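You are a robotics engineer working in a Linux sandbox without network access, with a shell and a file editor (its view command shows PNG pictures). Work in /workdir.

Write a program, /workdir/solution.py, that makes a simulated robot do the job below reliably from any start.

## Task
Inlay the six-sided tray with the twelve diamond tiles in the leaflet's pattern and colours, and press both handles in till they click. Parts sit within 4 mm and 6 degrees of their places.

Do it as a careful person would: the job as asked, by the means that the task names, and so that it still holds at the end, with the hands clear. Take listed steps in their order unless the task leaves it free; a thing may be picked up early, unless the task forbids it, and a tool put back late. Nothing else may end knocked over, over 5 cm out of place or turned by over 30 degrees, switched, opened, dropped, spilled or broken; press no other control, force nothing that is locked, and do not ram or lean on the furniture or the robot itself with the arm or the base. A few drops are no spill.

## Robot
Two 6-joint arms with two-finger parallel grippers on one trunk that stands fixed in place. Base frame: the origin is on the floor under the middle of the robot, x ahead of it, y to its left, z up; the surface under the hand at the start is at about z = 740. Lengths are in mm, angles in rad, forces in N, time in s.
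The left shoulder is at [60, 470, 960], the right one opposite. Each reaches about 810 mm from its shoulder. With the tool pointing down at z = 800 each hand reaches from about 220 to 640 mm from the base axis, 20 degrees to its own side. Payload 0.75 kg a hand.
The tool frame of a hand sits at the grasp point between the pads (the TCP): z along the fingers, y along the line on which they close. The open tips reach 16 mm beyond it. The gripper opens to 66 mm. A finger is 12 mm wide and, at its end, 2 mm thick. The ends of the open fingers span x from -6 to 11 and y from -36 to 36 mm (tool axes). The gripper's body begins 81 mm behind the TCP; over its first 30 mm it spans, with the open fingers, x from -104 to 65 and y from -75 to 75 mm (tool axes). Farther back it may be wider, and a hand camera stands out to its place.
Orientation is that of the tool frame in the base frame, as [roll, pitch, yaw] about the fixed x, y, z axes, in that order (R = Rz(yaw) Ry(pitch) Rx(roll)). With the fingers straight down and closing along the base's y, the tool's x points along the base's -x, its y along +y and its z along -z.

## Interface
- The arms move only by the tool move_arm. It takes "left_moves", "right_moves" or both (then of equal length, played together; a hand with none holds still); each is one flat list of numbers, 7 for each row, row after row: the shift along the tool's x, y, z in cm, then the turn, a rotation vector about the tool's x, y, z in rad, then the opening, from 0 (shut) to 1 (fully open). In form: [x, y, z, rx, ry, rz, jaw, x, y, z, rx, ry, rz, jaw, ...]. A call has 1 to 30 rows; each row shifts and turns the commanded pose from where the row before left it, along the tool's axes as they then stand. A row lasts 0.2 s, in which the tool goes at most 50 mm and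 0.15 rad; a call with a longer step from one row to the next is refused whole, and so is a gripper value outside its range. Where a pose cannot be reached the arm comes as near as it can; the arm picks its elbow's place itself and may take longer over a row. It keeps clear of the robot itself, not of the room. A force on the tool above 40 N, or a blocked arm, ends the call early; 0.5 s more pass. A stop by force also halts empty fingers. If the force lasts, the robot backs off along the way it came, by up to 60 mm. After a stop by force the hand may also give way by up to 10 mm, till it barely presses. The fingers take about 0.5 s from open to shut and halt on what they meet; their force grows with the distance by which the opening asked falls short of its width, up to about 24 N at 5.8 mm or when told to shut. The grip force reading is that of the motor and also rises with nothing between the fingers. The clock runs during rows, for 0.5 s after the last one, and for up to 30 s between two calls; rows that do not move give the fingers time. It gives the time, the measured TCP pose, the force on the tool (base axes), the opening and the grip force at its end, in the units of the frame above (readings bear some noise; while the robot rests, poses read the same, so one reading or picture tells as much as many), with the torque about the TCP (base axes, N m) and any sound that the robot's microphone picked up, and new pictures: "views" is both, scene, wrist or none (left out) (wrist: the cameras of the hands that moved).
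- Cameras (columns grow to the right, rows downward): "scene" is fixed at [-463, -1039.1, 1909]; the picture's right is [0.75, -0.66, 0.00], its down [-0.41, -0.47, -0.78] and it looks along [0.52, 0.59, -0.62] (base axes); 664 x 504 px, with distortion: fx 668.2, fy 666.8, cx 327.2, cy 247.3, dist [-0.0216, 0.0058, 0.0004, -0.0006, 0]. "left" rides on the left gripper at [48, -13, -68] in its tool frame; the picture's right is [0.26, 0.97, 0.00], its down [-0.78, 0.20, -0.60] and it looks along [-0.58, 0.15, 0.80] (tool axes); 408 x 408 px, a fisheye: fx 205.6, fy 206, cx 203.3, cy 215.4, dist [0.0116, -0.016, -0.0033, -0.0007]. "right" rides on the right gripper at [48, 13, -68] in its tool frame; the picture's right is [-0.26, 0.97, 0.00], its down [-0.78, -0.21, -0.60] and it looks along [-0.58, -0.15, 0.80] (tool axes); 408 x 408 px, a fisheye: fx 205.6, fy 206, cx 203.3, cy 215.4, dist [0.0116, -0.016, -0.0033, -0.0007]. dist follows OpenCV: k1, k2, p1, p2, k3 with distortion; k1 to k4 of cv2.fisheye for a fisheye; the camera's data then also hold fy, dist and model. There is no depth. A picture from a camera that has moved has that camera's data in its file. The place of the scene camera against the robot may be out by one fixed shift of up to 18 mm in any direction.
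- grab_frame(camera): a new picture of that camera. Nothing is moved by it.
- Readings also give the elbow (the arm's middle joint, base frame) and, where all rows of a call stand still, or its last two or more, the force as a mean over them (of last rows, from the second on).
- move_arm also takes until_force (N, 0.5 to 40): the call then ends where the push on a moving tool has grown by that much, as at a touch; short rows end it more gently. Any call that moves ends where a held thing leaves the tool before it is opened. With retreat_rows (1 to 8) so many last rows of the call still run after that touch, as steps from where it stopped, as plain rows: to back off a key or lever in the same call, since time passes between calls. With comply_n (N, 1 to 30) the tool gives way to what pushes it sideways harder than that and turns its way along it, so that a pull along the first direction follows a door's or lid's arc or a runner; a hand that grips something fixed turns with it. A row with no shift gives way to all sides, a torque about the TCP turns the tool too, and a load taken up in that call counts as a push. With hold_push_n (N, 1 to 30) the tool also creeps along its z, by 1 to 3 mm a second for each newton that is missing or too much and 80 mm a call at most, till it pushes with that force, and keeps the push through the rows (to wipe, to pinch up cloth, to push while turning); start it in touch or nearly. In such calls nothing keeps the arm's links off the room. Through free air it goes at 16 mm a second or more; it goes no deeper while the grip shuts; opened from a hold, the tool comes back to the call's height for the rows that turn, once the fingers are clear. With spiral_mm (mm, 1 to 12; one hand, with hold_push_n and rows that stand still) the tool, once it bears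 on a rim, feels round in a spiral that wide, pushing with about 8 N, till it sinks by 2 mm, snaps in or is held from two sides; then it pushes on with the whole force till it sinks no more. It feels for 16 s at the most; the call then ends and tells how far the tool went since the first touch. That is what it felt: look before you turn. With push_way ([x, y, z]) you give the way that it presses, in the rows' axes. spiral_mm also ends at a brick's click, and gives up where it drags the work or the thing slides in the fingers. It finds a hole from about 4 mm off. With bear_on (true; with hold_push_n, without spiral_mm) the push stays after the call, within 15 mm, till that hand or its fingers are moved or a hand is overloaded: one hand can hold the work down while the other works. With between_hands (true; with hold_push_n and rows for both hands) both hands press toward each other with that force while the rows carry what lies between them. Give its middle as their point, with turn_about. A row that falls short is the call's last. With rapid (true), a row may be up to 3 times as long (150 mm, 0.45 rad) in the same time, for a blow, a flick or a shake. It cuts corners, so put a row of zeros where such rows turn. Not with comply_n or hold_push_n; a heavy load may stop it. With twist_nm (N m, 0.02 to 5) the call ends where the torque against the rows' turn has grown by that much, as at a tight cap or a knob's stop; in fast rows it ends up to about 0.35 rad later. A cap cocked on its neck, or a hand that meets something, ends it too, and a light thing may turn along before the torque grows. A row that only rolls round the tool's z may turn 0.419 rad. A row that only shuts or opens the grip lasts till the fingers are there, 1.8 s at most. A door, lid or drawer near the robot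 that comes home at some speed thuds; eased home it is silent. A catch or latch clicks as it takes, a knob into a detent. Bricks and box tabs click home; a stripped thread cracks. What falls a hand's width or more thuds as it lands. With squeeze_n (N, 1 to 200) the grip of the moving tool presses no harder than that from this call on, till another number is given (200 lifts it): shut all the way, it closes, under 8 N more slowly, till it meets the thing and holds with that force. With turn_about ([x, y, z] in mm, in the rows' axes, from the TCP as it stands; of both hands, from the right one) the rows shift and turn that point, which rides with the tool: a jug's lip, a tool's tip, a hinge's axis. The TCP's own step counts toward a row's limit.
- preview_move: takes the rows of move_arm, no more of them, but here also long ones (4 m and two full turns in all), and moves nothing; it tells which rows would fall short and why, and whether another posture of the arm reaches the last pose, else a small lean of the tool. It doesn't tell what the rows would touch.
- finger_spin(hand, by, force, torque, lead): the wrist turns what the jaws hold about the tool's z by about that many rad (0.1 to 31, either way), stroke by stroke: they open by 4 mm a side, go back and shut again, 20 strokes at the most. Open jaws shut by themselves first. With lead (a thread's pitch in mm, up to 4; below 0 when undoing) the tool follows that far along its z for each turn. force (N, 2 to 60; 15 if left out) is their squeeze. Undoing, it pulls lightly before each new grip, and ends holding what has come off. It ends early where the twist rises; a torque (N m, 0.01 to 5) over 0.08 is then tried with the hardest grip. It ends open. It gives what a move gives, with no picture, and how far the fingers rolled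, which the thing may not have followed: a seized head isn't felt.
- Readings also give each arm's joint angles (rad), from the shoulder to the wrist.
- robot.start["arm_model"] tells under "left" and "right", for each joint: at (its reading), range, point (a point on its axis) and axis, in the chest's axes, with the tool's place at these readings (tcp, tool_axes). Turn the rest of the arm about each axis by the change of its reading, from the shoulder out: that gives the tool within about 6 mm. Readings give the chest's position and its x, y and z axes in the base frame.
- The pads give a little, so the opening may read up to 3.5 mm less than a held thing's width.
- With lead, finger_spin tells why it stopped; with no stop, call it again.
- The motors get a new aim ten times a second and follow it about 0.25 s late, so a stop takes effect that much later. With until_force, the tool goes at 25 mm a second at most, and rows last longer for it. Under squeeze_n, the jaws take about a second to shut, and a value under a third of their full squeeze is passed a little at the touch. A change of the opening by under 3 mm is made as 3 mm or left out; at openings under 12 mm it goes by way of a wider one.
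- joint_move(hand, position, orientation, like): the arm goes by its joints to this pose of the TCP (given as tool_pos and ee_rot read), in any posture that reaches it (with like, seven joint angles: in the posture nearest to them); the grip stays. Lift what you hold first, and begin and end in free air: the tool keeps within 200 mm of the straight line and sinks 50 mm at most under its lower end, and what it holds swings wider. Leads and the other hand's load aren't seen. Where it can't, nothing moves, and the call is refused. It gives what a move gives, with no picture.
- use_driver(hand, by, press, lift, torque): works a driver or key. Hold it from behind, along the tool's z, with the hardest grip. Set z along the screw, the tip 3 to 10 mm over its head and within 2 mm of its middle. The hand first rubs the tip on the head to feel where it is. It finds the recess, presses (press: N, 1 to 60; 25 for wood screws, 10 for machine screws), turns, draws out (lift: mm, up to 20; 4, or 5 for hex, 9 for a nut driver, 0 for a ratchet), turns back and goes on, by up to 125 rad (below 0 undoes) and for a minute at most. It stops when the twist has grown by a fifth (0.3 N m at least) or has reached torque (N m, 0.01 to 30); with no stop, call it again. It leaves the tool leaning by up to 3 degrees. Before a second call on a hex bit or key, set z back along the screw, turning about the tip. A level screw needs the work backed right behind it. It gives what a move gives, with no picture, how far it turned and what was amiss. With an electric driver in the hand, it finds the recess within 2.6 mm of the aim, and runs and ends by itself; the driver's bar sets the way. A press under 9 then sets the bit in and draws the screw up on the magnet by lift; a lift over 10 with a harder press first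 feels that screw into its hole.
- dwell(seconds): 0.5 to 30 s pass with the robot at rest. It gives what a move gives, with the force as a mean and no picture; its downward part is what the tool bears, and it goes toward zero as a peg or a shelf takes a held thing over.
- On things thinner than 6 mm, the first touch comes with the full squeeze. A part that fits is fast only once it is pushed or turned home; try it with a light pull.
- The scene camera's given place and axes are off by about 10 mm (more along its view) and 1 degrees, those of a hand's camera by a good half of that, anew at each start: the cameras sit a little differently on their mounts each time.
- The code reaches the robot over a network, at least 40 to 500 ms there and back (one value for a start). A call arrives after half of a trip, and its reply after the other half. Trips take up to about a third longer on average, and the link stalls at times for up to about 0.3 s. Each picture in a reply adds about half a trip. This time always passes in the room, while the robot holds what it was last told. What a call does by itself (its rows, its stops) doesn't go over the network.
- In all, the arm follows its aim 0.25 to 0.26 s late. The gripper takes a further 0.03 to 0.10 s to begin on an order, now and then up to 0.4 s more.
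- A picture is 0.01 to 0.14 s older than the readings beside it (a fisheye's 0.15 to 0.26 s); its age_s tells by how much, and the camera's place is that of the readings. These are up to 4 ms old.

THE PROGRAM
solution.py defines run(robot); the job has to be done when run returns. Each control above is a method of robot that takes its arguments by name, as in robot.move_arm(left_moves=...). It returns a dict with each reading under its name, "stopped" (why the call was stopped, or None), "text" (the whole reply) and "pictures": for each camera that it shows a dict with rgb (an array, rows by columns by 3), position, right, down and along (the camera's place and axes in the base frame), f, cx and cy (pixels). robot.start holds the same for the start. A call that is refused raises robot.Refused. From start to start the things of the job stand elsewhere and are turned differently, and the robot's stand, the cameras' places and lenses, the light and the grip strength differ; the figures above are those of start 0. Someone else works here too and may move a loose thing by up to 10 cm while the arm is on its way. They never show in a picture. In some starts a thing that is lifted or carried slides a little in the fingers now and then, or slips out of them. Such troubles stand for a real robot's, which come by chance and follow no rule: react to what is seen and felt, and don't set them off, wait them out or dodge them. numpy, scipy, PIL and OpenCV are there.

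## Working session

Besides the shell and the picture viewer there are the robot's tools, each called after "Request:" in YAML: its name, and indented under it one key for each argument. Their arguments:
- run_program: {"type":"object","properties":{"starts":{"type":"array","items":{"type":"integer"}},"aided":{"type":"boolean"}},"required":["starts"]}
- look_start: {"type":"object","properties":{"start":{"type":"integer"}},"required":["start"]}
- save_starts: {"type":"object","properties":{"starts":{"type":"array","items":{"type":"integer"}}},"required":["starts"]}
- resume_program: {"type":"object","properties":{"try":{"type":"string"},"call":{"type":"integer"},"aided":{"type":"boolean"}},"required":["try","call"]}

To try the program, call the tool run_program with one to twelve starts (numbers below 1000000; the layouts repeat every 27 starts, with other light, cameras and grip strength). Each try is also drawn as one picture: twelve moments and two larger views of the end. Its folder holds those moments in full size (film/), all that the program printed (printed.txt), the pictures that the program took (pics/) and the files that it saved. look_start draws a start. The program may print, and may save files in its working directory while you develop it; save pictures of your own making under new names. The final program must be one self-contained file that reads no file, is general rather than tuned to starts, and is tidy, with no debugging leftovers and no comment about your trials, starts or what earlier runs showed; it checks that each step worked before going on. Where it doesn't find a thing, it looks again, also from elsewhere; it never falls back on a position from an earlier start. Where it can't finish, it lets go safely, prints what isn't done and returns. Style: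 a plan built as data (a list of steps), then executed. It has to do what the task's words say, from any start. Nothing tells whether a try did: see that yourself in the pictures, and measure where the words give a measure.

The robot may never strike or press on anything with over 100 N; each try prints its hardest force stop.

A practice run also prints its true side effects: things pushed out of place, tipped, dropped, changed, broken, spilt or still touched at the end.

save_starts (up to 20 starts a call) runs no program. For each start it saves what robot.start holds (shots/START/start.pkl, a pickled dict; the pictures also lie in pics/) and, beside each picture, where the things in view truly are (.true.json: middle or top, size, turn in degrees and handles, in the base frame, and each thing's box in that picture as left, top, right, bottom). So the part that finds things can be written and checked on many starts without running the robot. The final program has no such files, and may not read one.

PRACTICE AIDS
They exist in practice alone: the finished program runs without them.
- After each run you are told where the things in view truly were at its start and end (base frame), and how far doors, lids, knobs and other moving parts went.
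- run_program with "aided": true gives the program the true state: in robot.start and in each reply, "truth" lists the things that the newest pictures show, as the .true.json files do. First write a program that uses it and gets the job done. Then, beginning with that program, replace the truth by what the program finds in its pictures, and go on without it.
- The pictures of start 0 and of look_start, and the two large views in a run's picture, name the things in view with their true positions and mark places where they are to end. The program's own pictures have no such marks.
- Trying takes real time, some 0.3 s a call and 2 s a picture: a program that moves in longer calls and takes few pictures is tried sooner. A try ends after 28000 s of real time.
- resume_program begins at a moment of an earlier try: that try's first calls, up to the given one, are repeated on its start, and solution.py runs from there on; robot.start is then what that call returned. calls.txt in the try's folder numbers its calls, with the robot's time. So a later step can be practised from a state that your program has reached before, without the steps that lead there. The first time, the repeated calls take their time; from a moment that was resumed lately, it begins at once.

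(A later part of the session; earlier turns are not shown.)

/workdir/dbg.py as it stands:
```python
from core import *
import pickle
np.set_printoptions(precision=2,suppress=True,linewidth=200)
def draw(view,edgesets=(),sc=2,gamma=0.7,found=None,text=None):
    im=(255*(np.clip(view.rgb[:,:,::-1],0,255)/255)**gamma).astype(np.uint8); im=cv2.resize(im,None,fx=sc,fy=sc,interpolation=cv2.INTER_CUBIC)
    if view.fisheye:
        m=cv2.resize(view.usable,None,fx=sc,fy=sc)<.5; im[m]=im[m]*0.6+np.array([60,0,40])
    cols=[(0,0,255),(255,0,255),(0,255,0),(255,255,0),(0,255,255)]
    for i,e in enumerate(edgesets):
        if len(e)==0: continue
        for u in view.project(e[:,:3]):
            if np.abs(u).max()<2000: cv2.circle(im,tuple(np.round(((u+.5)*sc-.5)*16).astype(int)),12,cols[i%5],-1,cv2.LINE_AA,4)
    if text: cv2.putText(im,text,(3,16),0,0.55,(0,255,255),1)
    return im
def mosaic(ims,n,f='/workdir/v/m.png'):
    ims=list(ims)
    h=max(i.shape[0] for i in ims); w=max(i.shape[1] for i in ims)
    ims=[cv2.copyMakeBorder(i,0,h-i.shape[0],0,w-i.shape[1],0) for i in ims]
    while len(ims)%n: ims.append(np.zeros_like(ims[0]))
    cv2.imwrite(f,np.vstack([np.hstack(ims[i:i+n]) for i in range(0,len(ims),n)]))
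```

```bash
cd /workdir; awk '$1>=960 && $1<=1200' runs/034_start80/log.txt | cut -c1-170 | grep -v -E 'set_jaw|tray view' | head -90; cat dev.py
```

```text
960    < pick  = True 
960   < fetch  = <1.56 green(356.4,325.6,766.9 y94.2 t0.3) L w48/60 c0.41 tool-tilt35 ->(448.8,-49.8,783.0 y-150.2 t0.0)> 
960 ROOM 0.7 [-0.   0.1]
972    grip view120 shift(tool) [-0.1  0.2 -0.7] turn [0.  1.3 0.6] (63, 72) 1 (63, 72) w 46.6
974    go L (439.8,-49.8,807.6 y-179.7 t36.2) miss [ 1.  -0.9  3.9] [-0.  -0.7 -0. ] F [1.4, -1.5, -0.6]
975    grip view121 shift(tool) [ 0.1 -0.  -0.1] turn [-0.1 -0.   0. ] (67, 73) 1 (67, 73) w 46.6
976    go L (439.9,-49.7,799.6 y-179.7 t36.2) miss [ 0.2  0.4 -1.8] [ 0.3 -0.3 -0.2] F [0.6, -1.3, 1.5]
978    go L (439.9,-49.7,790.6 y-179.7 t36.2) miss [ 0.7 -0.6  0.2] [ 0.2 -0.3 -0.2] F [-0.1, -0.1, 1.3]
979    grip view122 shift(tool) [ 0.2 -0.4 -0. ] turn [-0.3 -0.2 -0.2] (44, 56) 48 (49, 56) w 46.6
979 SINK 5.6 of 4.5 [-1.   0.3] [-0.1  0.1  0.5]
982    go L (439.3,-49.9,791.8 y-180.0 t35.9) miss [ 0.3 -0.6  1.3] [-0.2 -0.1  0.1] F [3.8, 0.7, -1.3] push [-2. -1.  0.]
983    go L (439.3,-49.9,792.4 y-180.0 t35.9) miss [ 0.4 -0.5  1.9] [-0.1 -0.2  0.1] F [2.2, 0.9, -1.5] push [-2. -1.  0.]
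985    go L (438.9,-49.4,790.5 y179.9 t35.8) miss [-0.1 -0.7  0.2] [-0.  -0.3 -0.1] F [-0.5, 2.6, -0.2]
991    refind view123 blue(449.1,-98.5,775.1 y-29.7 t0.1) True (69, 72) [0.9 0.  0.1] [-0.  -0.2  1.3]
991    refind view123 blue(449.8,0.6,775.1 y-30.5 t0.1) True (72, 72) [-0.8  1.1  0.1] [ 0.  -0.1 -0.6]
991    refind view123 cream(406.8,-24.0,775.0 y89.7 t0.0) True (57, 58) [-0.4  0.5 -0. ] [-0.  -0.  -0.1]
991    refind view123 cream(491.2,-75.0,774.9 y-90.2 t0.1) True (72, 72) [ 0.4 -0.7 -0.1] [ 0.   0.1 -0.2]
991    refind view123 green(448.8,-50.3,775.0 y-151.0 t0.0) True (60, 72) [ 0.8 -0.2 -0. ] [-0.   0.  -0.8]
991 > review_inlay 
997   refind view124 green(535.3,-100.3,775.0 y-150.6 t0.0) True (54, 60) [ 0.2 -1.2  0. ] [-0.   0.1  0.1]
997   refind view124 cream(576.4,-26.1,775.0 y89.6 t0.1) True (72, 72) [-0.3 -0.5 -0. ] [ 0.   0.  -0.5]
997   refind view124 blue(533.6,47.6,775.0 y-29.7 t0.1) True (70, 72) [-1.3  0.1 -0. ] [ 0.1 -0.1  1. ]
997   refind view124 cream(407.0,-24.5,775.0 y89.6 t0.0) True (72, 72) [ 0.1 -0.4 -0. ] [ 0.1 -0.  -0. ]
997   refind view124 blue(449.9,-100.1,775.0 y-30.4 t0.0) True (40, 40) [ 0.7 -1.5 -0.1] [-0.   0.1 -0.7]
997   refind view124 green(449.9,48.4,775.0 y-150.7 t0.0) True (60, 72) [-0.3  0.2 -0.1] [ 0.   0.1 -0.1]
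997   refind view124 green(532.7,-0.7,775.0 y-150.7 t0.0) True (67, 72) [-1.7 -0.3 -0. ] [-0.   0.  -0.1]
997   refind view124 blue(534.9,-50.0,775.0 y-29.7 t0.1) True (72, 72) [-0.2 -0.5 -0. ] [0.  0.  0.6]
997   refind view124 cream(491.2,-75.4,775.0 y-90.2 t0.0) True (48, 49) [-0.2 -0.3  0. ] [-0. -0.  0.]
997   refind view124 cream(492.0,23.9,774.9 y-90.1 t0.1) True (72, 72) [ 0.1 -0.2  0. ] [-0.  -0.1  0.3]
997   refind view124 green(449.6,-50.5,775.0 y-151.1 t0.1) True (72, 72) [ 0.7 -0.1  0. ] [ 0. -0. -0.]
997   refind view124 blue(450.5,-0.2,775.0 y-29.8 t0.0) True (72, 72) [ 0.6 -0.7 -0.1] [-0.   0.1  0.7]
997 > lay_tile  60
997 > lay_tile  -60
997 > lay_tile  180
997 > lay_tile  0
997 > lay_tile  120
997 > lay_tile  -120
997 > lay_tile  30
997 > lay_tile  -30
997 > lay_tile  90
997 > lay_tile  -90
997 > lay_tile  150
997 > lay_tile  -150
997 CHECKPOINT fit_handleleft call 460
997 > fit_handle  left
997  > fetch 
997   > clear_away  []
997   < clear_away  = False 
997   > pick  <0.84 brass(644.9,331.9,760.4 y-79.6 t64.3) L w12/24 c0.05 tool-tilt4 ->(491.9,99.3,809.2 y-0.2 t0.0)>
1003     refind view125 brass(646.3,332.6,762.4 y-79.9 t62.8) True (152, 191) [1.4 0.7 2. ] [ 0.6  1.7 -0.2]
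1006     refind view126 brass(646.8,333.2,763.2 y-80.1 t60.8) True (128, 164) [0.5 0.6 0.8] [ 0.6  2.2 -0.2]
1006   ! pick Trouble("a pose is beyond the left arm's reach")
1006  ! fetch Trouble("a pose is beyond the left arm's reach")
1006 ! fit_handle Trouble("a pose is beyond the left arm's reach")
1008 > find_tray  L
1013  < spot_tray  = [(490.3,-22.2,757.9 y-0.9 t1.1) 0.63] 
1013 < find_tray  = view127 
1013 > survey 
1042  > study  brass(469.6,-25.0,755.0 y-0.5 t0.0) [637.6, 351.0, 765.0] [view128 view129 view130 view131 view132 view133]
1050   < locate  = fit(645.2,332.8,760.6 y-79.9 t63.8) 139/194 
1050  < study  = True [1.1s]
1050  > study  brass(469.6,-25.0,755.0 y-0.5 t0.0) [637.6, -426.0, 765.0] [view128 view129 view130 view131 view132 view133]
1061   < locate  = fit(652.2,-420.6,761.6 y36.5 t81.2) 147/208 
1061  < study  = True [1.2s]
1061 > review_inlay 
1068   refind view138 green(532.1,-99.8,775.0 y-151.8 t0.0) True (48, 62) [-1.1  0.4 -0. ] [ 0.  -0.  -0.9]
1068   refind view138 blue(448.3,-100.0,775.0 y-30.5 t0.0) True (34, 34) [ 0.5 -0.4 -0. ] [-0.   0.   0.3]
1068   refind view138 cream(574.8,-26.0,775.0 y89.3 t0.1) True (72, 72) [ 0.1  0.2 -0. ] [0. 0. 0.]
1068   refind view138 green(448.6,48.7,774.9 y-150.6 t0.0) True (69, 72) [ 0.  -0.2 -0. ] [0.  0.  0.4]
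1068   refind view138 cream(405.6,-24.2,775.0 y89.4 t0.0) True (72, 72) [ 0.3 -0.5  0. ] [-0.   0.   0.1]
1068   refind view138 blue(532.4,47.6,775.0 y-29.9 t0.0) True (64, 66) [ 0.2 -0.1  0. ] [0.  0.  0.1]
1068   refind view138 blue(533.3,-50.0,775.0 y-30.0 t0.1) True (71, 72) [ 0.3 -0.1 -0. ] [0. 0. 0.]
1068   refind view138 cream(489.7,-75.3,775.0 y-90.4 t0.0) True (43, 44) [ 0.4 -0.2  0. ] [ 0. -0.  0.]
1068   refind view138 cream(490.8,24.1,774.9 y-90.3 t0.1) True (72, 72) [ 0.2 -0.2 -0. ] [-0.  -0.   0.1]
1068   refind view138 green(448.1,-50.3,775.0 y-151.2 t0.1) True (65, 66) [ 0.4 -0.4  0. ] [-0.  -0.   0.2]
1068   refind view138 green(531.5,-0.5,775.0 y-150.6 t0.1) True (63, 72) [0.3 0.1 0. ] [0.  0.  0.4]
1068   refind view138 blue(449.0,0.1,775.0 y-30.0 t0.0) True (69, 72) [ 0.1 -0.3  0. ] [-0.  -0.   0.1]
1068 > fit_handle  left
1068  > fetch 
1068   > clear_away  []
1068   < clear_away  = False 
1068   > pick  <1.18 brass(645.2,332.8,760.6 y-79.9 t63.8) L w12/24 c0.05 tool-tilt4 ->(490.8,99.6,809.2 y-0.5 t0.0)>
1075     refind view139 brass(646.3,332.8,762.2 y-80.2 t62.5) True (156, 192) [1.1 0.1 1.6] [ 0.6  1.4 -0.3]
1078     refind view140 brass(646.8,332.5,764.0 y-80.4 t60.5) True (128, 168) [ 0.5 -0.4  1.8] [ 0.6  2.2 -0.1]
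1078   ! pick Trouble("a pose is beyond the left arm's reach")
1078  ! fetch Trouble("a pose is beyond the left arm's reach")
1078 ! fit_handle Trouble("a pose is beyond the left arm's reach")
1080 > find_tray  L
1085  < spot_tray  = [(491.6,-22.0,755.5 y-1.7 t1.5) 0.62] 
1085 < find_tray  = view141 
"""dev harness: traces calls, saves views"""
import sys,os,pickle,time,traceback,functools,types
import core
from core import *
import dbg
LOG=None; ST=dict(n=0,views=[],job=None,truth={})
def log(*a):
    global LOG
    if LOG is None: LOG=open('log.txt','w')
    j=ST['job']; print(f"{j.rig.now['clock']:.0f}" if j else '',*a,file=LOG,flush=True)
core.log=log
def fp(T): return f"({T[0,3]:.1f},{T[1,3]:.1f},{T[2,3]:.1f} y{yaw_of(T)/DEG:.1f} t{math.acos(min(1,abs(T[2,2])))/DEG:.1f})"
def fmt(x):
    if isinstance(x,Thing): return f"{x.stuff}{fp(x.T)}"
    if isinstance(x,Arm): return x.hand[0].upper()
    if isinstance(x,Carry):
        H=x.thing.T@x.grip.T; return f"<{x.cost:.2f} {fmt(x.thing)} {fmt(x.arm)} w{x.grip.width:.0f}/{x.grip.opening} c{x.grip.cost:.2f} tool-tilt{math.acos(-H[2,2])/DEG:.0f} ->{fp(x.goal)}>"
    if isinstance(x,Fit): return f"fit{fp(x.T)} {x.met}/{x.sought}"
    if isinstance(x,View): return f"view{getattr(x,'n','')}"
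    if isinstance(x,np.ndarray): return fp(x) if x.shape==(4,4) else str(np.round(x,1).tolist()) if x.size<13 else 'arr'
    if isinstance(x,(list,tuple)): return '['+' '.join(fmt(y) for y in x[:6])+']'
    if isinstance(x,(float,np.floating)): return f'{x:.2f}'
    if isinstance(x,(Bench,Rig,Ways,Relief,dict)): return ''
    return str(x)
DEPTH=[0]
def trace(owner,name,enter=False,args=True):
    f=getattr(owner,name)
    @functools.wraps(f)
    def g(*a,**k):
        s=' '.join(fmt(x) for x in a) if args else ''
        if enter: log(' '*DEPTH[0]+'>',name,s)
        DEPTH[0]+=1; t=time.process_time()
        try: r=f(*a,**k)
        except Exception as e:
            DEPTH[0]-=1; log(' '*DEPTH[0]+'!',name,repr(e)); raise
        DEPTH[0]-=1; t=time.process_time()-t
        if not enter or r is not None: log(' '*DEPTH[0]+'<',name,'' if enter else s,'=',fmt(r),f'[{t:.1f}s]' if t>1 else '')
        return r
    setattr(owner,name,g)
def install(verbose=True):
    look=Arm.look
    def look2(self):
        v=look(self); v.n=ST['n']; ST['n']+=1; v.truth=self.rig.now.get('truth'); v.drawn=[]; ST['views'].append(v)
        if len(ST['views'])>8: ST['views'][-9]=pack(ST['views'][-9])
        return v
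    Arm.look=look2
    fe=core.fit_edges
    def fe2(views,edges,T,info,reaches,solids=(),judge=None,start=None):
        f=fe(views,edges,T,info,reaches,solids,judge,start); v=views[0]
        if hasattr(v,'drawn'):
            rows=edges(apply(inv(f.T),v.T[:3,3])) if callable(edges) else edges
            rows=shown_edges(v,moved_edges(rows,f.T),solids(f.T) if callable(solids) else solids)
            v.drawn.append((v.project(rows[:,:3]) if len(rows) else np.zeros((0,2)),f.met,f.sought,'tray' if edges is TRAY_EDGES else 'thing'))
        return f
    core.fit_edges=fe2
    ft=core.fit_tray
    def ft2(rig,view,solids,starts=None):
        view.tray_args=(rig.tray,rig.sighting(view)[1],np.array([s for s in solids if len(s)==6],np.float32),view.T.copy()); return ft(rig,view,solids,starts)
    core.fit_tray=ft2
    init=Bench.__init__
    def init2(self,robot): init(self,robot); ST['job']=self
    Bench.__init__=init2
    call=Rig.call
    def call2(self,name,**k):
        r=call(self,name,**k)
        if r.get('stopped'): log('STOP',r['stopped'])
        for l in r.get('text','').split('\n'):
            if any(w in l.lower() for w in('snap','click','thud','sound','heard','crack')): log('SOUND',l[:200])
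        return r
    Rig.call=call2
    cg=Bench.check_grip
    def cg2(self,view):
        g=view.arm.grip; ld=view.arm.load; view.grip_args=(ld.stuff,g,np.array([x for x in self.hiding(ld,view.arm.tool()[:3,3]) if len(x)==6],np.float32),view.T.copy()); cg(self,view); d=offset(inv(view.arm.grip),inv(g)); log(' '*DEPTH[0]+' grip',fmt(view),'shift(tool)',d[:3].round(1),'turn',(d[3:]/DEG).round(1),view.drawn[0][1:3],len(view.drawn),max(x[1:3] for x in view.drawn),'w',view.width)
    Bench.check_grip=cg2
    lf=Rig.learn_from
    def lf2(self,view,fit):
        d=offset(fit.T,self.tray); log(' '*DEPTH[0]+' tray',fmt(view),fit.met,fit.sought,d[:3].round(1),(d[3:]/DEG).round(2)); lf(self,view,fit)
    Rig.learn_from=lf2
    rf=Bench.refind
    def rf2(self,thing,view):
        T=thing.T; r=rf(self,thing,view); d=offset(thing.T,T); log(' '*DEPTH[0]+' refind',fmt(view),fmt(thing),r,view.drawn[-1][1:3],d[:3].round(1),(d[3:]/DEG).round(1)); return r
    Bench.refind=rf2
    go=Arm.go
    def go2(self,T,pace=30.0,free=True,via=(),push=(0,0,0)):
        q0,c0,lag0,t0=self.q.copy(),inverse(self.hand,self.command),self.lag.copy(),self.rig.now['clock']; qg=self.solver()(T)
        m=go(self,T,pace,free,via,push)
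        ST.setdefault('lagrec',[]).append(dict(hand=self.hand,free=free,pace=pace,via=len(via),push=np.array(push),q0=q0,c0=c0,qg=qg,q1=self.q.copy(),c1=inverse(self.hand,self.command),way=self.way.copy(),lag=lag0,effort=self.effort.copy(),t0=t0,t1=self.rig.now['clock'],miss=m,load=bool(self.load),F=np.r_[self.reading('wrist_force'),self.reading('moment')]))
        if pace<=10 or not free: log(' '*DEPTH[0]+' go',fmt(self),fp(T),'miss',m[:3].round(1),(m[3:]/DEG).round(1),'F',self.reading('wrist_force'),*(['push',np.round(push,0)] if np.any(push) else []))
        return m
    Arm.go=go2
    for n in('get_ready','survey','study','find_tray','pick','put_down','lay_tile','fetch','start_peg','pegs_of','sweep_peg','press_home','shove','set_tile','draw_board','return_board','review_inlay','fit_handle','clear_away','drag'): trace(Job if n in Job.__dict__ else Bench,n,True,n!='fetch')
    for o,n in((Arm,'set_jaw'),): trace(o,n)
    for o,n in((core,'fit_mount'),(core,'read_leaflet'),(core,'spot_tray'),(Ways,'relay'),(Bench,'locate')): trace(o,n,args=False)
def pack(v):
    if isinstance(v,dict): return v
    f=f'views/{v.n}.npz'; os.makedirs('views',exist_ok=True); np.savez(f,rgb=v.rgb.astype(np.uint8),usable=np.packbits(v.usable>0))
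    return dict(n=v.n,file=os.path.abspath(f),T=v.T,focal=v.focal,centre=v.centre,dist=v.dist,hand=v.arm.hand,tint=v.arm.tint,mount=v.arm.mount,width=v.width,q=v.q,drawn=v.drawn,truth=v.truth,tray=getattr(v,'tray_args',None),grip=getattr(v,'grip_args',None))
def finish():
    out=[pack(v) for v in ST['views']]
    pickle.dump(out,open('views.pkl','wb'))
    j=ST['job']; pickle.dump(ST.get('lagrec',[]),open('lagrec.pkl','wb'))
    for t in j.things:
        if isinstance(t,Tile) and t.home is not None:
            d=offset(twin_near(t.kept,slot_pose(t.home)),slot_pose(t.home)); r=rot_z(-t.home*DEG)@d[:3]; log('FINAL',t.home,t.stuff,'out,side,z',r.round(1),(d[3:]/DEG).round(1))
def truth(j,name='handle'):
    r=j.rig.robot.grab_frame(camera='scene'); T=r.get('truth') or []
    if isinstance(T,dict): T=T.get('things',[])
    log('TRUTH',[(x['name'][:9],x['centre'],x['yaw'],x['tilt']) for x in T if name in x['name'] or 'tray' in x['name']])
def wrapped(body):
    def run(robot):
        install()
        try: body(Counter(robot))
        except Exception: log(traceback.format_exc()); print(traceback.format_exc()[-600:])
        finally: finish()
    return run
class Counter:
    """counts robot calls so that a run can be resumed from a checkpoint"""
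    def __init__(s,r,n=0): s.__dict__.update(r=r,n=n)
    def __getattr__(s,k):
        a=getattr(s.r,k)
        if k in('Refused','start') or not callable(a): return a
        def f(*x,**y):
            s.__dict__['n']+=1; return a(*x,**y)
        return f
def checkpoint(j,name):
    r=j.rig.robot; now=j.rig.now; j.rig.robot=None; j.rig.now=None
    pickle.dump((j,r.n),open(f'cp_{name}.pkl','wb')); j.rig.robot=r; j.rig.now=now; log('CHECKPOINT',name,'call',r.n)
def restore(robot,path):
    j,n=pickle.load(open('/workdir/runs/'+path,'rb')); robot.__dict__['n']=n; j.rig.robot=robot; j.rig.now=robot.start; ST['job']=j; return j

def full(robot,only=None,job=None):
    j=job or Job(robot); und=[]
    for st in PLAN:
        if only and st.skill not in only: continue
        if st.skill in('draw_board','fit_handle') or st.arguments==(30,): checkpoint(j,st.skill+''.join(map(str,st.arguments)))
        if not carry_out(j,st):
            und.append(st.name)
            if st.vital or len(und)>1: break
    print('UNDONE' if und else 'DONE',und); log('UNDONE' if und else 'DONE',und)
```

```bash
cd /workdir; cat src/i_job.py
```

```text
# ---------------------------------------------------------------- the work

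NEAR_ENOUGH, BEST_PLACE = 512.0, 475.0          # for the tray's middle, if the hands are to reach all of it
SEATED, SEATING_FORCE = 0.9, 2.5                # how far outward of its slot's middle a tile bears on its neighbours
DRAGGING_FORCE, HAULING_FORCE = 4.0, np.array([16.0, 4.0, 5.0])
LEAST_SLACK = 0.7                               # on each side of a tile that is to go into its slot


class Job(Bench):
    """The skills of the job. Each step first sees whether it is needed, so it can be done over."""

    first_place = None

    # ---- taking up and putting down

    def pick(self, carry):
        """Takes up a thing; tells False if it lay otherwise than the carry was planned for."""
        thing, arm, grip, planned = carry.thing, carry.arm, carry.grip, carry.thing.T
        arm.open()
        self.travel(arm, backed(planned @ grip.T, 65))
        if not self.refind(thing, self.look(arm)):
            arm.shun()
            self.find_again(thing)
            return False
        if np.greater(apart(thing.T, planned), (8, 7)).any():
            return False
        arm.open(grip.opening)
        arm.go(backed(thing.T @ grip.T, 22), 20)
        seen = thing.T
        if not self.refind(thing, self.look(arm)) or np.greater(apart(thing.T, seen), (6, 7)).any():
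            thing.T = seen
            return self.give_up(arm)
        arm.go(backed(thing.T @ grip.T, 8), 10)
        T, relief = thing.T @ grip.T, self.relief(thing)
        miss = arm.go(raised(T, max(0, 0.5 - relief.clearance(T[None], hand_parts(grip.opening))[0])), 6, free=False)
        if miss[2] < -4.5:
            return self.give_up(arm)
        if isinstance(thing, Handle) and relief.clearance(T[None], hand_parts(grip.opening))[0] < 2:
            arm.set_jaw(grip.width + 4)
            arm.go(raised(T, -2.5), 3, free=False)
        width = arm.set_jaw(0)
        if not grip.width - 5 < width < grip.width + 3:
            arm.set_jaw(max(grip.opening, width + 6))
            return self.give_up(arm)
        arm.load, arm.grip, thing.home = thing, inv(thing.T) @ arm.tool(), None
        arm.go(raised(arm.tool(), 45), 12, via=[raised(arm.tool(), 12)])
        return True

    def give_up(self, arm):
        arm.shun()
        self.back_off(arm)
        return False

    def back_off(self, arm, distance=45):
        arm.go(backed(arm.tool(), distance), 15)

    def let_go(self, arm):
        arm.load.T = arm.tool() @ inv(arm.grip)
        arm.load = None
        arm.set_jaw(arm.reading("width") + 9)

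    def put_down(self, arm, goal=None, margin=0.0):
        """Lays the held thing on the bare board, if possible so that it can go on to the goal from there."""
        thing, width = arm.load, arm.reading("width")
        holds = [(0.0, arm, Grip(arm.grip, width, width + 9, 0.0))]
        carry = Ways(self, thing, goal).relay(holds) or Ways(self, thing).relay(holds)
        if carry is None:
            raise Trouble(f"there is no room to put the {thing} down")
        T = raised(carry.goal @ arm.grip, margin)
        self.travel(arm, raised(T, 35))
        arm.go(raised(T, 8), 12)
        arm.go(T, 6, free=False)
        self.let_go(arm)
        self.back_off(arm)
        if abs(carry.goal[2, 2] - thing.LYING[2, 2]) > 0.05:
            self.find_again(thing)

    def shift(self, carry, goal=None):
        """Moves a thing to a better spot on the board; tells whether it could be taken up."""
        if not self.pick(carry):
            return False
        self.look(carry.arm)
        self.put_down(carry.arm, goal)
        return True

    def clear_away(self, things):
        """Moves one of the things to a free spot; tells whether any can be moved."""
        carry = cheapest(Ways(self, thing).relay() for thing in things)
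        if carry and self.shift(carry):
            carry.thing.moves += 1
        return carry is not None

    def drag(self, thing):
        """Draws a thing nearer that cannot be taken where it lies; tells whether there is a way to."""
        plan = best_drag(self, thing)
        if plan is None:
            return False
        (arm, T, shift), planned = plan, thing.place
        arm.open()
        self.travel(arm, backed(T, 60))
        self.refind(thing, self.look(arm))
        T = shifted(T, (thing.place - planned) * [1, 1, 0])
        arm.set_jaw(0)
        for height in (25, 10):
            arm.go(raised(T, height), 10)
        for goal in (T, shifted(T, shift)):
            arm.go(goal, 4, free=False, push=-DRAGGING_FORCE * UP)
        arm.go(raised(shifted(T, shift), 50), 10, free=False)
        self.find_again(thing)
        return True

    def fetch(self, stuff, goal):
        """Gets a loose thing into a hand that can bring it to the goal, by way of the board if need be."""
        for _ in range(12):
            loose = [thing for thing in self.things if thing.home is None]
            things = [thing for thing in loose if thing.stuff == stuff]
            if self.clear_away([thing for thing in loose if thing.in_tray and thing not in things]):
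                continue
            ways = [Ways(self, thing, goal) for thing in [thing for thing in things if thing.in_tray] or things]
            carry = cheapest(way.direct() for way in ways)
            relay = None if carry else cheapest(way.relay() for way in ways)
            crowd = [other for other in loose if any(0 < np.linalg.norm(other.place - way.thing.place) < 110 for way in ways)]
            if carry and self.pick(carry):
                return carry
            if relay:
                self.shift(relay, goal)
            elif not (carry or self.clear_away(crowd) or any(self.drag(way.thing) for way in ways)):
                raise Trouble(f"no {stuff} part can be brought to its place")
        raise Trouble(f"no {stuff} part could be taken up")

    def empty_hands(self):
        for arm in self.arms:
            if arm.load and arm.reading("width") < 3:
                arm.load = None
            if not arm.load and arm.jaw == 0:
                arm.set_jaw(arm.reading("width") + 9)
            if arm.tool()[2, 3] < 840:
                self.back_off(arm) if arm.synced else arm.sync(backed(arm.tool(), 45))
            if arm.load:
                self.put_down(arm, margin=4.0)

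    def stand_clear(self):
        self.empty_hands()
        for arm in self.arms:
            arm.open()
            self.park(arm)

    # ---- the board

    def line_up(self, choices, opening):
        """Lets both hands down, each to the easiest of its choice of poses in the tray's frame."""
        goals = {}
        for arm in self.arms:
            goals[arm] = inv(self.rig.tray) @ easiest([arm], self.rig.tray @ np.array(choices(arm.side)))[1]
            self.look_at(arm, apply(self.rig.tray, [0, 130 * arm.side, RIM_TOP]), 170, heading=0.0, aside=-0.6 * arm.side)
        for arm, local in goals.items():
            arm.open(opening)
            arm.go(raised(self.rig.tray @ local, 45), 25)
            self.look(arm)
            for height in (24, 14):
                arm.go(raised(self.rig.tray @ local, height), 10)
            if arm.go(self.rig.tray @ local, 6, free=False)[2] < -5:
                raise Trouble("a hand has come down on something")

    def haul(self, way, distance):
        """Moves both hands along a straight way with as much force as that takes."""
        starts, forces, gone = [arm.tool() for arm in self.arms], np.zeros((2, 3)), np.zeros(2)
        for _ in range(10 + int(distance / 5)):
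            goals = [shifted(start, min(gone.min() + 10, distance) * way) for start in starts]
            self.rig.play({arm: arm.rows_for(goal, 4, push=force) for arm, goal, force in zip(self.arms, goals, forces)})
            misses = np.array([offset(goal, arm.tool())[:3] for arm, goal in zip(self.arms, goals)])
            forces = np.clip(forces + 0.3 * (misses - 2 * way), -HAULING_FORCE, HAULING_FORCE)
            before, gone = gone, np.array([offset(arm.tool(), start)[:3] @ way for arm, start in zip(self.arms, starts)])
            self.rig.state[:2] += (gone - before).min() * way[:2]
            log('HAUL', gone.round(1), forces.round(0).tolist(), misses.round(1).tolist())
            if gone.min() > distance - 4 or np.abs(misses).max() > 18:
                break
        self.rig.play({arm: arm.rows_for(arm.tool(), 4) for arm in self.arms})

    def draw_board(self):
        """Draws the board nearer by the tray's lugs if the tray's far side is out of reach."""
        self.first_place = self.rig.tray[:3, 3] if self.first_place is None else self.first_place
        if self.rig.tray[0, 3] < NEAR_ENOUGH:
            return
        for _ in range(8):
            if not self.clear_away([thing for thing in self.things if thing.in_tray or thing.on_table()]):
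                break
        self.line_up(lambda side: [grip_pose(tool_axes(0, lean * DEG), np.array([-43, side * (RIM_IN + LUG_OUT) / 2, RIM_TOP]), -UP, 8)
                                   for lean in range(0, 36, 5)], 56)
        if max(abs(arm.set_jaw(0) - (LUG_OUT - RIM_IN)) for arm in self.arms) > 4.5:
            raise Trouble("the tray's lugs were missed")
        self.haul(np.array([-1.0, 0, 0]), self.rig.tray[0, 3] - BEST_PLACE)
        self.empty_hands()
        self.find_tray_again()
        self.survey()
        if self.rig.tray[0, 3] > NEAR_ENOUGH:
            raise Trouble("the board has not come near enough")

    def return_board(self):
        """Pushes the board back by the near ends of the tray's lugs."""
        if self.first_place is None or self.first_place[0] - self.rig.tray[0, 3] < 25:
            return
        way = np.array([1.0, 0, 0])
        self.line_up(lambda side: [pushing_pose(tool_axes(0, 27 * DEG), np.array([-LUG_HALF, side * (HOLE_Y + 1), LUG_TOP]),
                                                way, 13)], 0)
        self.haul(way, self.first_place[0] - self.rig.tray[0, 3] + STANDOFF + 6)
        for arm in self.arms:
            arm.go(shifted(arm.tool(), (-12, 0, 45)), 15, via=[shifted(arm.tool(), (-12, 0, 5))])
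        self.find_tray_again()
        if self.first_place[0] - self.rig.tray[0, 3] > 25:
            raise Trouble("the board has not gone back far enough")

    # ---- the tiles

    def lay_tile(self, slot):
        """Has a tile of the leaflet's colour lie well in this slot."""
        self.tidy_tray()
        if not self.at_home(slot):
            self.make_room(slot)
            self.set_tile(slot)
            self.tidy_tray()
        if not self.at_home(slot):
            raise Trouble("the tile does not lie flat in its slot")

    def laid(self, *without):
        """The poses, in the tray, of the tiles that lie in their slots."""
        return [thing.kept for thing in self.lying(*without) if thing.home in SLOTS]

    def entry(self, slot):
        return easiest_entry(slot, self.laid())

    def set_tile(self, slot):
        """Lowers a tile into its slot where it has most room, and pushes it outward against its neighbours."""
        rig = self.rig
        carry = self.fetch(self.scheme[lie_of(slot)], raised(rig.tray @ slot_pose(slot), 8))
        arm, tile, turned = carry.arm, carry.thing, inv(rig.tray) @ carry.goal
        entry, room = self.entry(slot)
        log('ROOM', round(room, 1), offset(entry, slot_pose(slot))[:2].round(1))

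        def hand_at(local, height):
            return raised(rig.tray @ twin_near(local, turned), height) @ arm.grip

        def lowest():
            return -apply(arm.grip, np.vstack(both_fingers(FINGER_END, TILE_WIDTH)))[:, 2].min()

        def sunk():
            return TILE_LEVEL + TILE_THICK - (inv(rig.tray) @ arm.tool() @ inv(arm.grip))[2, 3]

        def seat(miss):
            """Tells False if the tile rides up instead."""
            for turn in (0, 30, -30) if is_outer(slot) else (0, 0):
                way = (rig.tray[:3, :3] @ rot_z((slot + turn) * DEG))[:, 0]
                height = lowest() + 0.5 + np.clip(0.6 * miss[2], -1.5, 5)
                miss = arm.go(hand_at(slot_pose(slot, SEATED), height), 3, free=False, push=SEATING_FORCE * way)
                if sunk() < 1.2 or miss[:3] @ way < -4.5:
                    return False
            arm.go(arm.tool(), free=False)
            return True
        self.travel(arm, hand_at(entry, 50))
        self.sight_tray(arm)
        arm.go(hand_at(entry, 24), 10)
        rode_up = False
        for attempt in range(8):
            aim = shifted(entry, 0.35 * (attempt // 2) * rot_z(2.4 * attempt)[0])
            self.look(arm)
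            arm.go(hand_at(aim, 16), 6)
            miss = arm.go(hand_at(aim, lowest() - 0.5), 4, free=False)
            self.look(arm)
            log('SINK', round(sunk(), 1), 'of', round(TILE_THICK - lowest(), 1), offset(tile.kept, twin_near(entry, turned))[:2].round(1), (offset(tile.kept, twin_near(entry, turned))[3:] / DEG).round(1))
            if sunk() > max(2.0, 0.5 * (TILE_THICK - lowest())):
                if rode_up or seat(miss):
                    break
                rode_up = True
            arm.go(hand_at(entry, 24), 8, free=False, via=[raised(arm.tool(), 4)])
        else:
            raise Trouble("the tile does not go into its slot")
        self.let_go(arm)
        tile.T = rig.tray @ twin_near(entry if rode_up else slot_pose(slot, SEATED), turned)
        self.look_over(arm, tile)

    def look_over(self, arm, tile):
        """Takes the hand up from a tile in the tray and sees how that and its neighbours now lie."""
        self.back_off(arm, 50)
        arm.set_jaw(JAW_OPEN)
        view = self.sight_tray(arm)
        for other in self.lying(tile):
            if other.home in SLOTS and np.linalg.norm(other.place - tile.place) < 70:
                self.refind(other, view)
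        if not self.refind(tile, view) or room_about(tile.kept, self.laid(tile))[0] < -3.5:
            tile.home = None
            self.find_again(tile)
            self.note_homes()

    def sight_tray(self, arm):
        """A look that shows the tray, from where the hand is or else from a little way off."""
        here = arm.tool()
        inward = unit((self.rig.tray - here)[:3, 3] * [1, 1, 0])
        for aside in (None, 45, -45):
            if aside:
                arm.go(shifted(here, aside * inward + 25 * UP), 20)
            view = self.look(arm)
            if view.has_tray:
                return view
        raise Trouble("the tray cannot be made out")

    def shove(self, tile, slot, way=None):
        """Pushes a tile toward its slot's outer end with the shut fingers, by the side that suits best."""
        def lack():
            return (self.rig.tray @ slot_pose(slot, SEATED))[:3, 3] - tile.place
        shove = best_shove(self, tile, lack() * [1, 1, 0] if way is None else way)
        if shove is None or tile.shoves >= 8:
            return
        arm, T, way = shove
        tile.shoves += 1
        beside = inv(tile.T) @ T
        arm.open()
        self.travel(arm, backed(T, 55))
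        if not self.refind(tile, self.look(arm)):
            raise Trouble(f"a {tile} does not lie as it did")
        arm.set_jaw(0)
        T = tile.T @ beside
        for height in (22, 12):
            arm.go(raised(T, height), 10)
        if arm.go(T, 6, free=False)[2] > -4:
            T = shifted(T, (lack() @ way + STANDOFF) * way)
            arm.go(T, 2, free=False)
            arm.go(T, 2, free=False, push=SEATING_FORCE * way)
            arm.go(shifted(arm.tool(), -3 * way), 3, free=False)
        self.look_over(arm, tile)

    def tidy_tray(self):
        """Pushes the tiles that are nearly in their slots right into them."""
        for tile in self.tiles_in_tray():
            for _ in range(4):
                slot = self.slot_near(tile, 25, 30)
                if slot is None or is_inlaid(tile) or tile.home is None and Ways(self, tile).relay():
                    break
                self.shove(tile, slot)

    def make_room(self, slot):
        """Pushes the neighbours of a slot that is too narrow away from it, the worst first."""
        def outward(tile):
            normals = at_height(side_normals(outline_of(tile.kept)), 0)
            return normals[np.argmax(normals @ (tile.kept - slot_pose(slot))[:3, 3])]
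        tiles = [self.at_home(other) for other in neighbours_of(slot) if self.at_home(other)]
        for tile in sorted(tiles, key=lambda tile: outward(tile) @ (tile.kept - slot_pose(tile.home))[:3, 3]):
            if self.entry(slot)[1] < LEAST_SLACK and tile.home is not None:
                self.shove(tile, tile.home, self.rig.tray[:3, :3] @ outward(tile))

    def review_inlay(self):
        """Looks over the tiles in the tray, closely at any that seem amiss, and seeks afresh those that have gone."""
        doubtful, gone = [tile for tile in self.tiles_in_tray() if not self.burdens(tile)], []
        for arm, heading in itertools.product(self.arms, (-45, 0)):
            if doubtful:
                view = self.look_at(arm, apply(self.rig.tray, [-15, 15 * arm.side, RIM_TOP]), 165, heading=heading * arm.side * DEG)
                doubtful = [tile for tile in doubtful if not (view.has_tray and self.refind(tile, view) and is_inlaid(tile))]
        for tile in doubtful:
            arm = self.arm_near(tile.place)
            arm.open()
            self.travel(arm, self.viewpoint(arm, tile.place, 140))
            if not self.refind(tile, self.sight_tray(arm)):
                gone.append(tile)
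        for tile in gone:
            tile.home = None
        if gone:
            self.survey()

    def check_inlay(self):
        """Looks over the whole pattern and makes good what is amiss."""
        self.review_inlay()
        for slot in SLOTS:
            self.lay_tile(slot)
        if not all(is_inlaid(self.at_home(slot)) for slot in SLOTS):
            raise Trouble("a tile lies askew")

    # ---- the handles

    def fit_handle(self, hand):
        """Stands a handle in the lug on this hand's side and presses it in till it clicks."""
        if self.at_home(hand):
            return
        side = SIDE[hand]
        handle = next((thing for thing in self.things if isinstance(thing, Handle) and thing.T[2, 2] > 0.9
                       and apart(thing.T, self.rig.tray @ lug_pose(side))[0] < 20), None)
        if handle is None:
            carry = self.fetch("brass", raised(self.rig.tray @ lug_pose(side), 4))
            self.start_peg(carry, side)
            handle = carry.thing
        for _ in range(4):
            pegs = self.pegs_of(handle, side)
            if pegs[:, 2].max() < -4:
                self.press_home(side)
                handle.T, handle.home = self.rig.tray @ lug_pose(side), hand
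                return
            free = pegs[:, 2].argmax()
            self.sweep_peg(side, PEG_TIPS[free, 0], pegs[free, 1])
        raise Trouble("the handle's second peg does not drop into its hole")

    def start_peg(self, carry, side):
        """Strokes the held handle's visible peg over its hole till it sinks in, and leaves the handle standing."""
        arm, rig = carry.arm, self.rig
        seat, end = twin_near(lug_pose(side), inv(rig.tray) @ carry.goal), np.sign(carry.grip.T[0, 0])
        tip, hole = PEG_TIPS[int(end > 0)], apply(seat, [end * HOLE_X, 0, -COLLAR_DEPTH])
        outward = unit((hole - apply(inv(rig.tray), shoulder(arm.hand))) * [1, 1, 0])

        def aim(along, across, height):
            at = hole + along * outward + across * np.cross(UP, outward) + height * UP
            T = rig.tray @ pose(at, seat[:3, :3] @ rot_y(end * 4 * DEG)) @ pose(-tip) @ arm.grip
            if self.relief().clearance(T[None], hand_parts(20))[0] < height - 1:
                raise Trouble("the handle has turned too far in the fingers")
            return T
        self.travel(arm, raised(carry.goal @ carry.grip.T, 40))
        self.sight_tray(arm)
        for height in (22, 12):
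            arm.go(aim(-2, 0, height), 10)
            self.look(arm)
        for across in (0, 0, 0, 0.8, -0.8, 0, 1.5, -1.5, 0, 0.8, -0.8, 0):
            arm.go(aim(-2.5, across, 7), 10)
            arm.go(aim(-2.5, across, 3), 5)
            arm.go(aim(2, across, -6), 1.5, free=False, via=[aim(-2.5, across, -4)])
            view = self.look(arm)
            eye, at = apply(inv(rig.tray), [view.T[:3, 3], apply(arm.load.T, tip)]) - hole
            to_surface = (eye - at) * at[2] / (at[2] - eye[2])
            log('STROKE', across, view.n, at.round(1), (at + to_surface).round(1))
            if at[2] < -2.8 and np.linalg.norm(at[:2]) < 4:
                arm.go(aim(0, 0, -8), 2, free=False)
                self.let_go(arm)
                arm.go(raised(arm.tool() @ pose((0, 0, -40)), 45), 10, via=[arm.tool() @ pose((0, 0, -25))])
                return
            arm.grip = inv(shifted(arm.load.T, rig.tray[:3, :3] @ to_surface)) @ arm.tool()
            arm.go(raised(arm.tool(), 6), 5, free=False)
        raise Trouble("the handle's peg does not find its hole")

    def pegs_of(self, handle, side):
        """Looks from two sides at a handle on its lug: where its pegs' tips are against their holes."""
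        arm, place, views = self.arms[side < 0], apply(self.rig.tray @ lug_pose(side), -12 * UP), []
        arm.open()
        for manner in (dict(heading=-side * 80 * DEG, leans=(38, 30, 20)), dict(heading=-side * 20 * DEG, aside=0.3 * side)):
            self.travel(arm, self.viewpoint(arm, place, 135, **manner))
            views.append(self.sight_tray(arm))
        seat = self.rig.tray @ lug_pose(side)
        starts = [seat] + [seat @ pose(tip, rot_z(yaw * DEG) @ rot_y(np.sign(tip[0]) * 7 * DEG)) @ pose(-tip)
                           for tip in PEG_TIPS for yaw in (-8, -3, 3, 8)]
        fit = max((handle.fit(views, T, spread(2, 4), solids=self.hiding(handle, place)) for T in starts), key=lambda f: f.merit)
        if not handle.trusts(fit):
            raise Trouble("the handle does not stand on its lug")
        handle.T = fit.T
        return apply(inv(seat) @ fit.T, PEG_TIPS) - PEG_TIPS * [1, 1, 0] + COLLAR_DEPTH * UP

    def sweep_peg(self, side, x, astray):
        """Shoves the free leg of a standing handle sideways over its hole, into which it drops by its weight."""
        tray = self.rig.tray
        arm, T = easiest([self.arms[side < 0]], [
            tray @ grip_pose(rot_x(-side * tilt * DEG) @ tool_axes(0, lean * DEG), np.array([x, side * HOLE_Y, LUG_TOP + 5]), -UP, 0)
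            for lean in range(0, 31, 5) for tilt in (0, 6)])
        over_leg, across = shifted(T, astray * tray[:3, 1]), math.copysign(1, astray) * tray[:3, 1]
        arm.open(36)
        self.travel(arm, raised(over_leg, 55))
        self.look(arm)
        arm.go(shifted(over_leg, 2 * across), 10, via=[raised(over_leg, 20)])
        arm.set_jaw(2 * COLLAR_RADIUS + 4)
        arm.go(shifted(T, 4 * across), 1.2, free=False, via=[shifted(T, -5.5 * across)])
        arm.set_jaw(36)
        arm.go(raised(T, 55), 15)

    def press_home(self, side):
        """Bears ever harder on the middle of a handle's bar with the shut fingers till a click is heard."""
        top = pose(BAR_RADIUS * UP)
        arm, T = easiest([self.arms[side < 0]], [
            self.rig.tray @ lug_pose(side) @ top @ grip_pose(rot_y(-lean * DEG) @ tool_axes(-side * math.pi / 2, 0), np.zeros(3), -UP, 0)
            for lean in range(0, 31, 5)])
        arm.open()
        self.travel(arm, raised(T, 50))
        self.look(arm)
        arm.set_jaw(0)
        arm.go(raised(T, 6), 6, via=[raised(T, 20)])
        clicks = self.rig.clicks
        for force in (0, 7, 13, 18, 21, 24, 27, 29, 31, 33, 35):
            miss = arm.go(T, 2, free=False, push=-force * UP)
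            if self.rig.clicks > clicks or np.linalg.norm(miss[:3]) > 6 or arm.reading("wrist_force")[2] > 36:
                break
        arm.go(raised(T, 50), 12, free=False, via=[raised(T, 5)])
        if self.rig.clicks == clicks:
            raise Trouble("the handle has not clicked")


def is_inlaid(tile):
    """Whether a tile lies flat in its slot, with something to spare of what the task allows."""
    if tile is None or tile.home is None:
        return False
    miss = offset(twin_near(tile.kept, slot_pose(tile.home)), slot_pose(tile.home))
    return np.linalg.norm(miss[:2]) < 3.4 and abs(miss[2]) < 2.8 and np.linalg.norm(miss[3:]) < 5 * DEG


# ---------------------------------------------------------------- the plan

Step = namedtuple("Step", "name skill arguments vital")
PLAN = [Step("find the tray and read the leaflet", "get_ready", (), True),
        Step("find the tiles and the handles", "survey", (), False),
        Step("bring the tray within reach", "draw_board", (), False),
        *[Step(f"lay the tile at {slot} degrees", "lay_tile", (slot,), False) for slot in SLOTS],
        Step("see that all the tiles lie in their places", "check_inlay", (), False),
        *[Step(f"press the {hand} handle in", "fit_handle", (hand,), False) for hand in HANDS],
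        Step("see that the tiles still lie in their places", "check_inlay", (), False),
        Step("put the board back", "return_board", (), False),
        Step("take the hands clear", "stand_clear", (), False)]
RECOVERY = [Step("empty the hands", "empty_hands", (), True),
            Step("find the tray again", "find_tray_again", (), False),
            Step("find the loose things again", "survey", (), False),
            Step("look over the laid tiles", "review_inlay", (), False)]
ATTEMPTS = 9


def works(job, step):
    try:
        getattr(job, step.skill)(*step.arguments)
    except Trouble as trouble:
        print(f"{step.name}: {trouble}")
        for arm in job.arms:
            arm.shun()
        return False
    return True


def carry_out(job, step):
    """Tries a step till it has worked, and recovers from each setback; tells whether it did."""
    for arm in job.arms:
        arm.shunned.clear()
    for _ in range(ATTEMPTS):
        if works(job, step):
            return True
        for remedy in RECOVERY[:1] if step.vital else RECOVERY:
            any(works(job, remedy) for _ in range(3 if remedy.vital else 1))
    return False


def run(robot):
    job, undone = Job(robot), []
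    for number, step in enumerate(PLAN):
        if not carry_out(job, step):
            undone += PLAN[number:] if step.vital else [step]
            if step.vital:
                break
    print("Not done: " + "; ".join(step.name for step in undone) if undone else "Done.")
```

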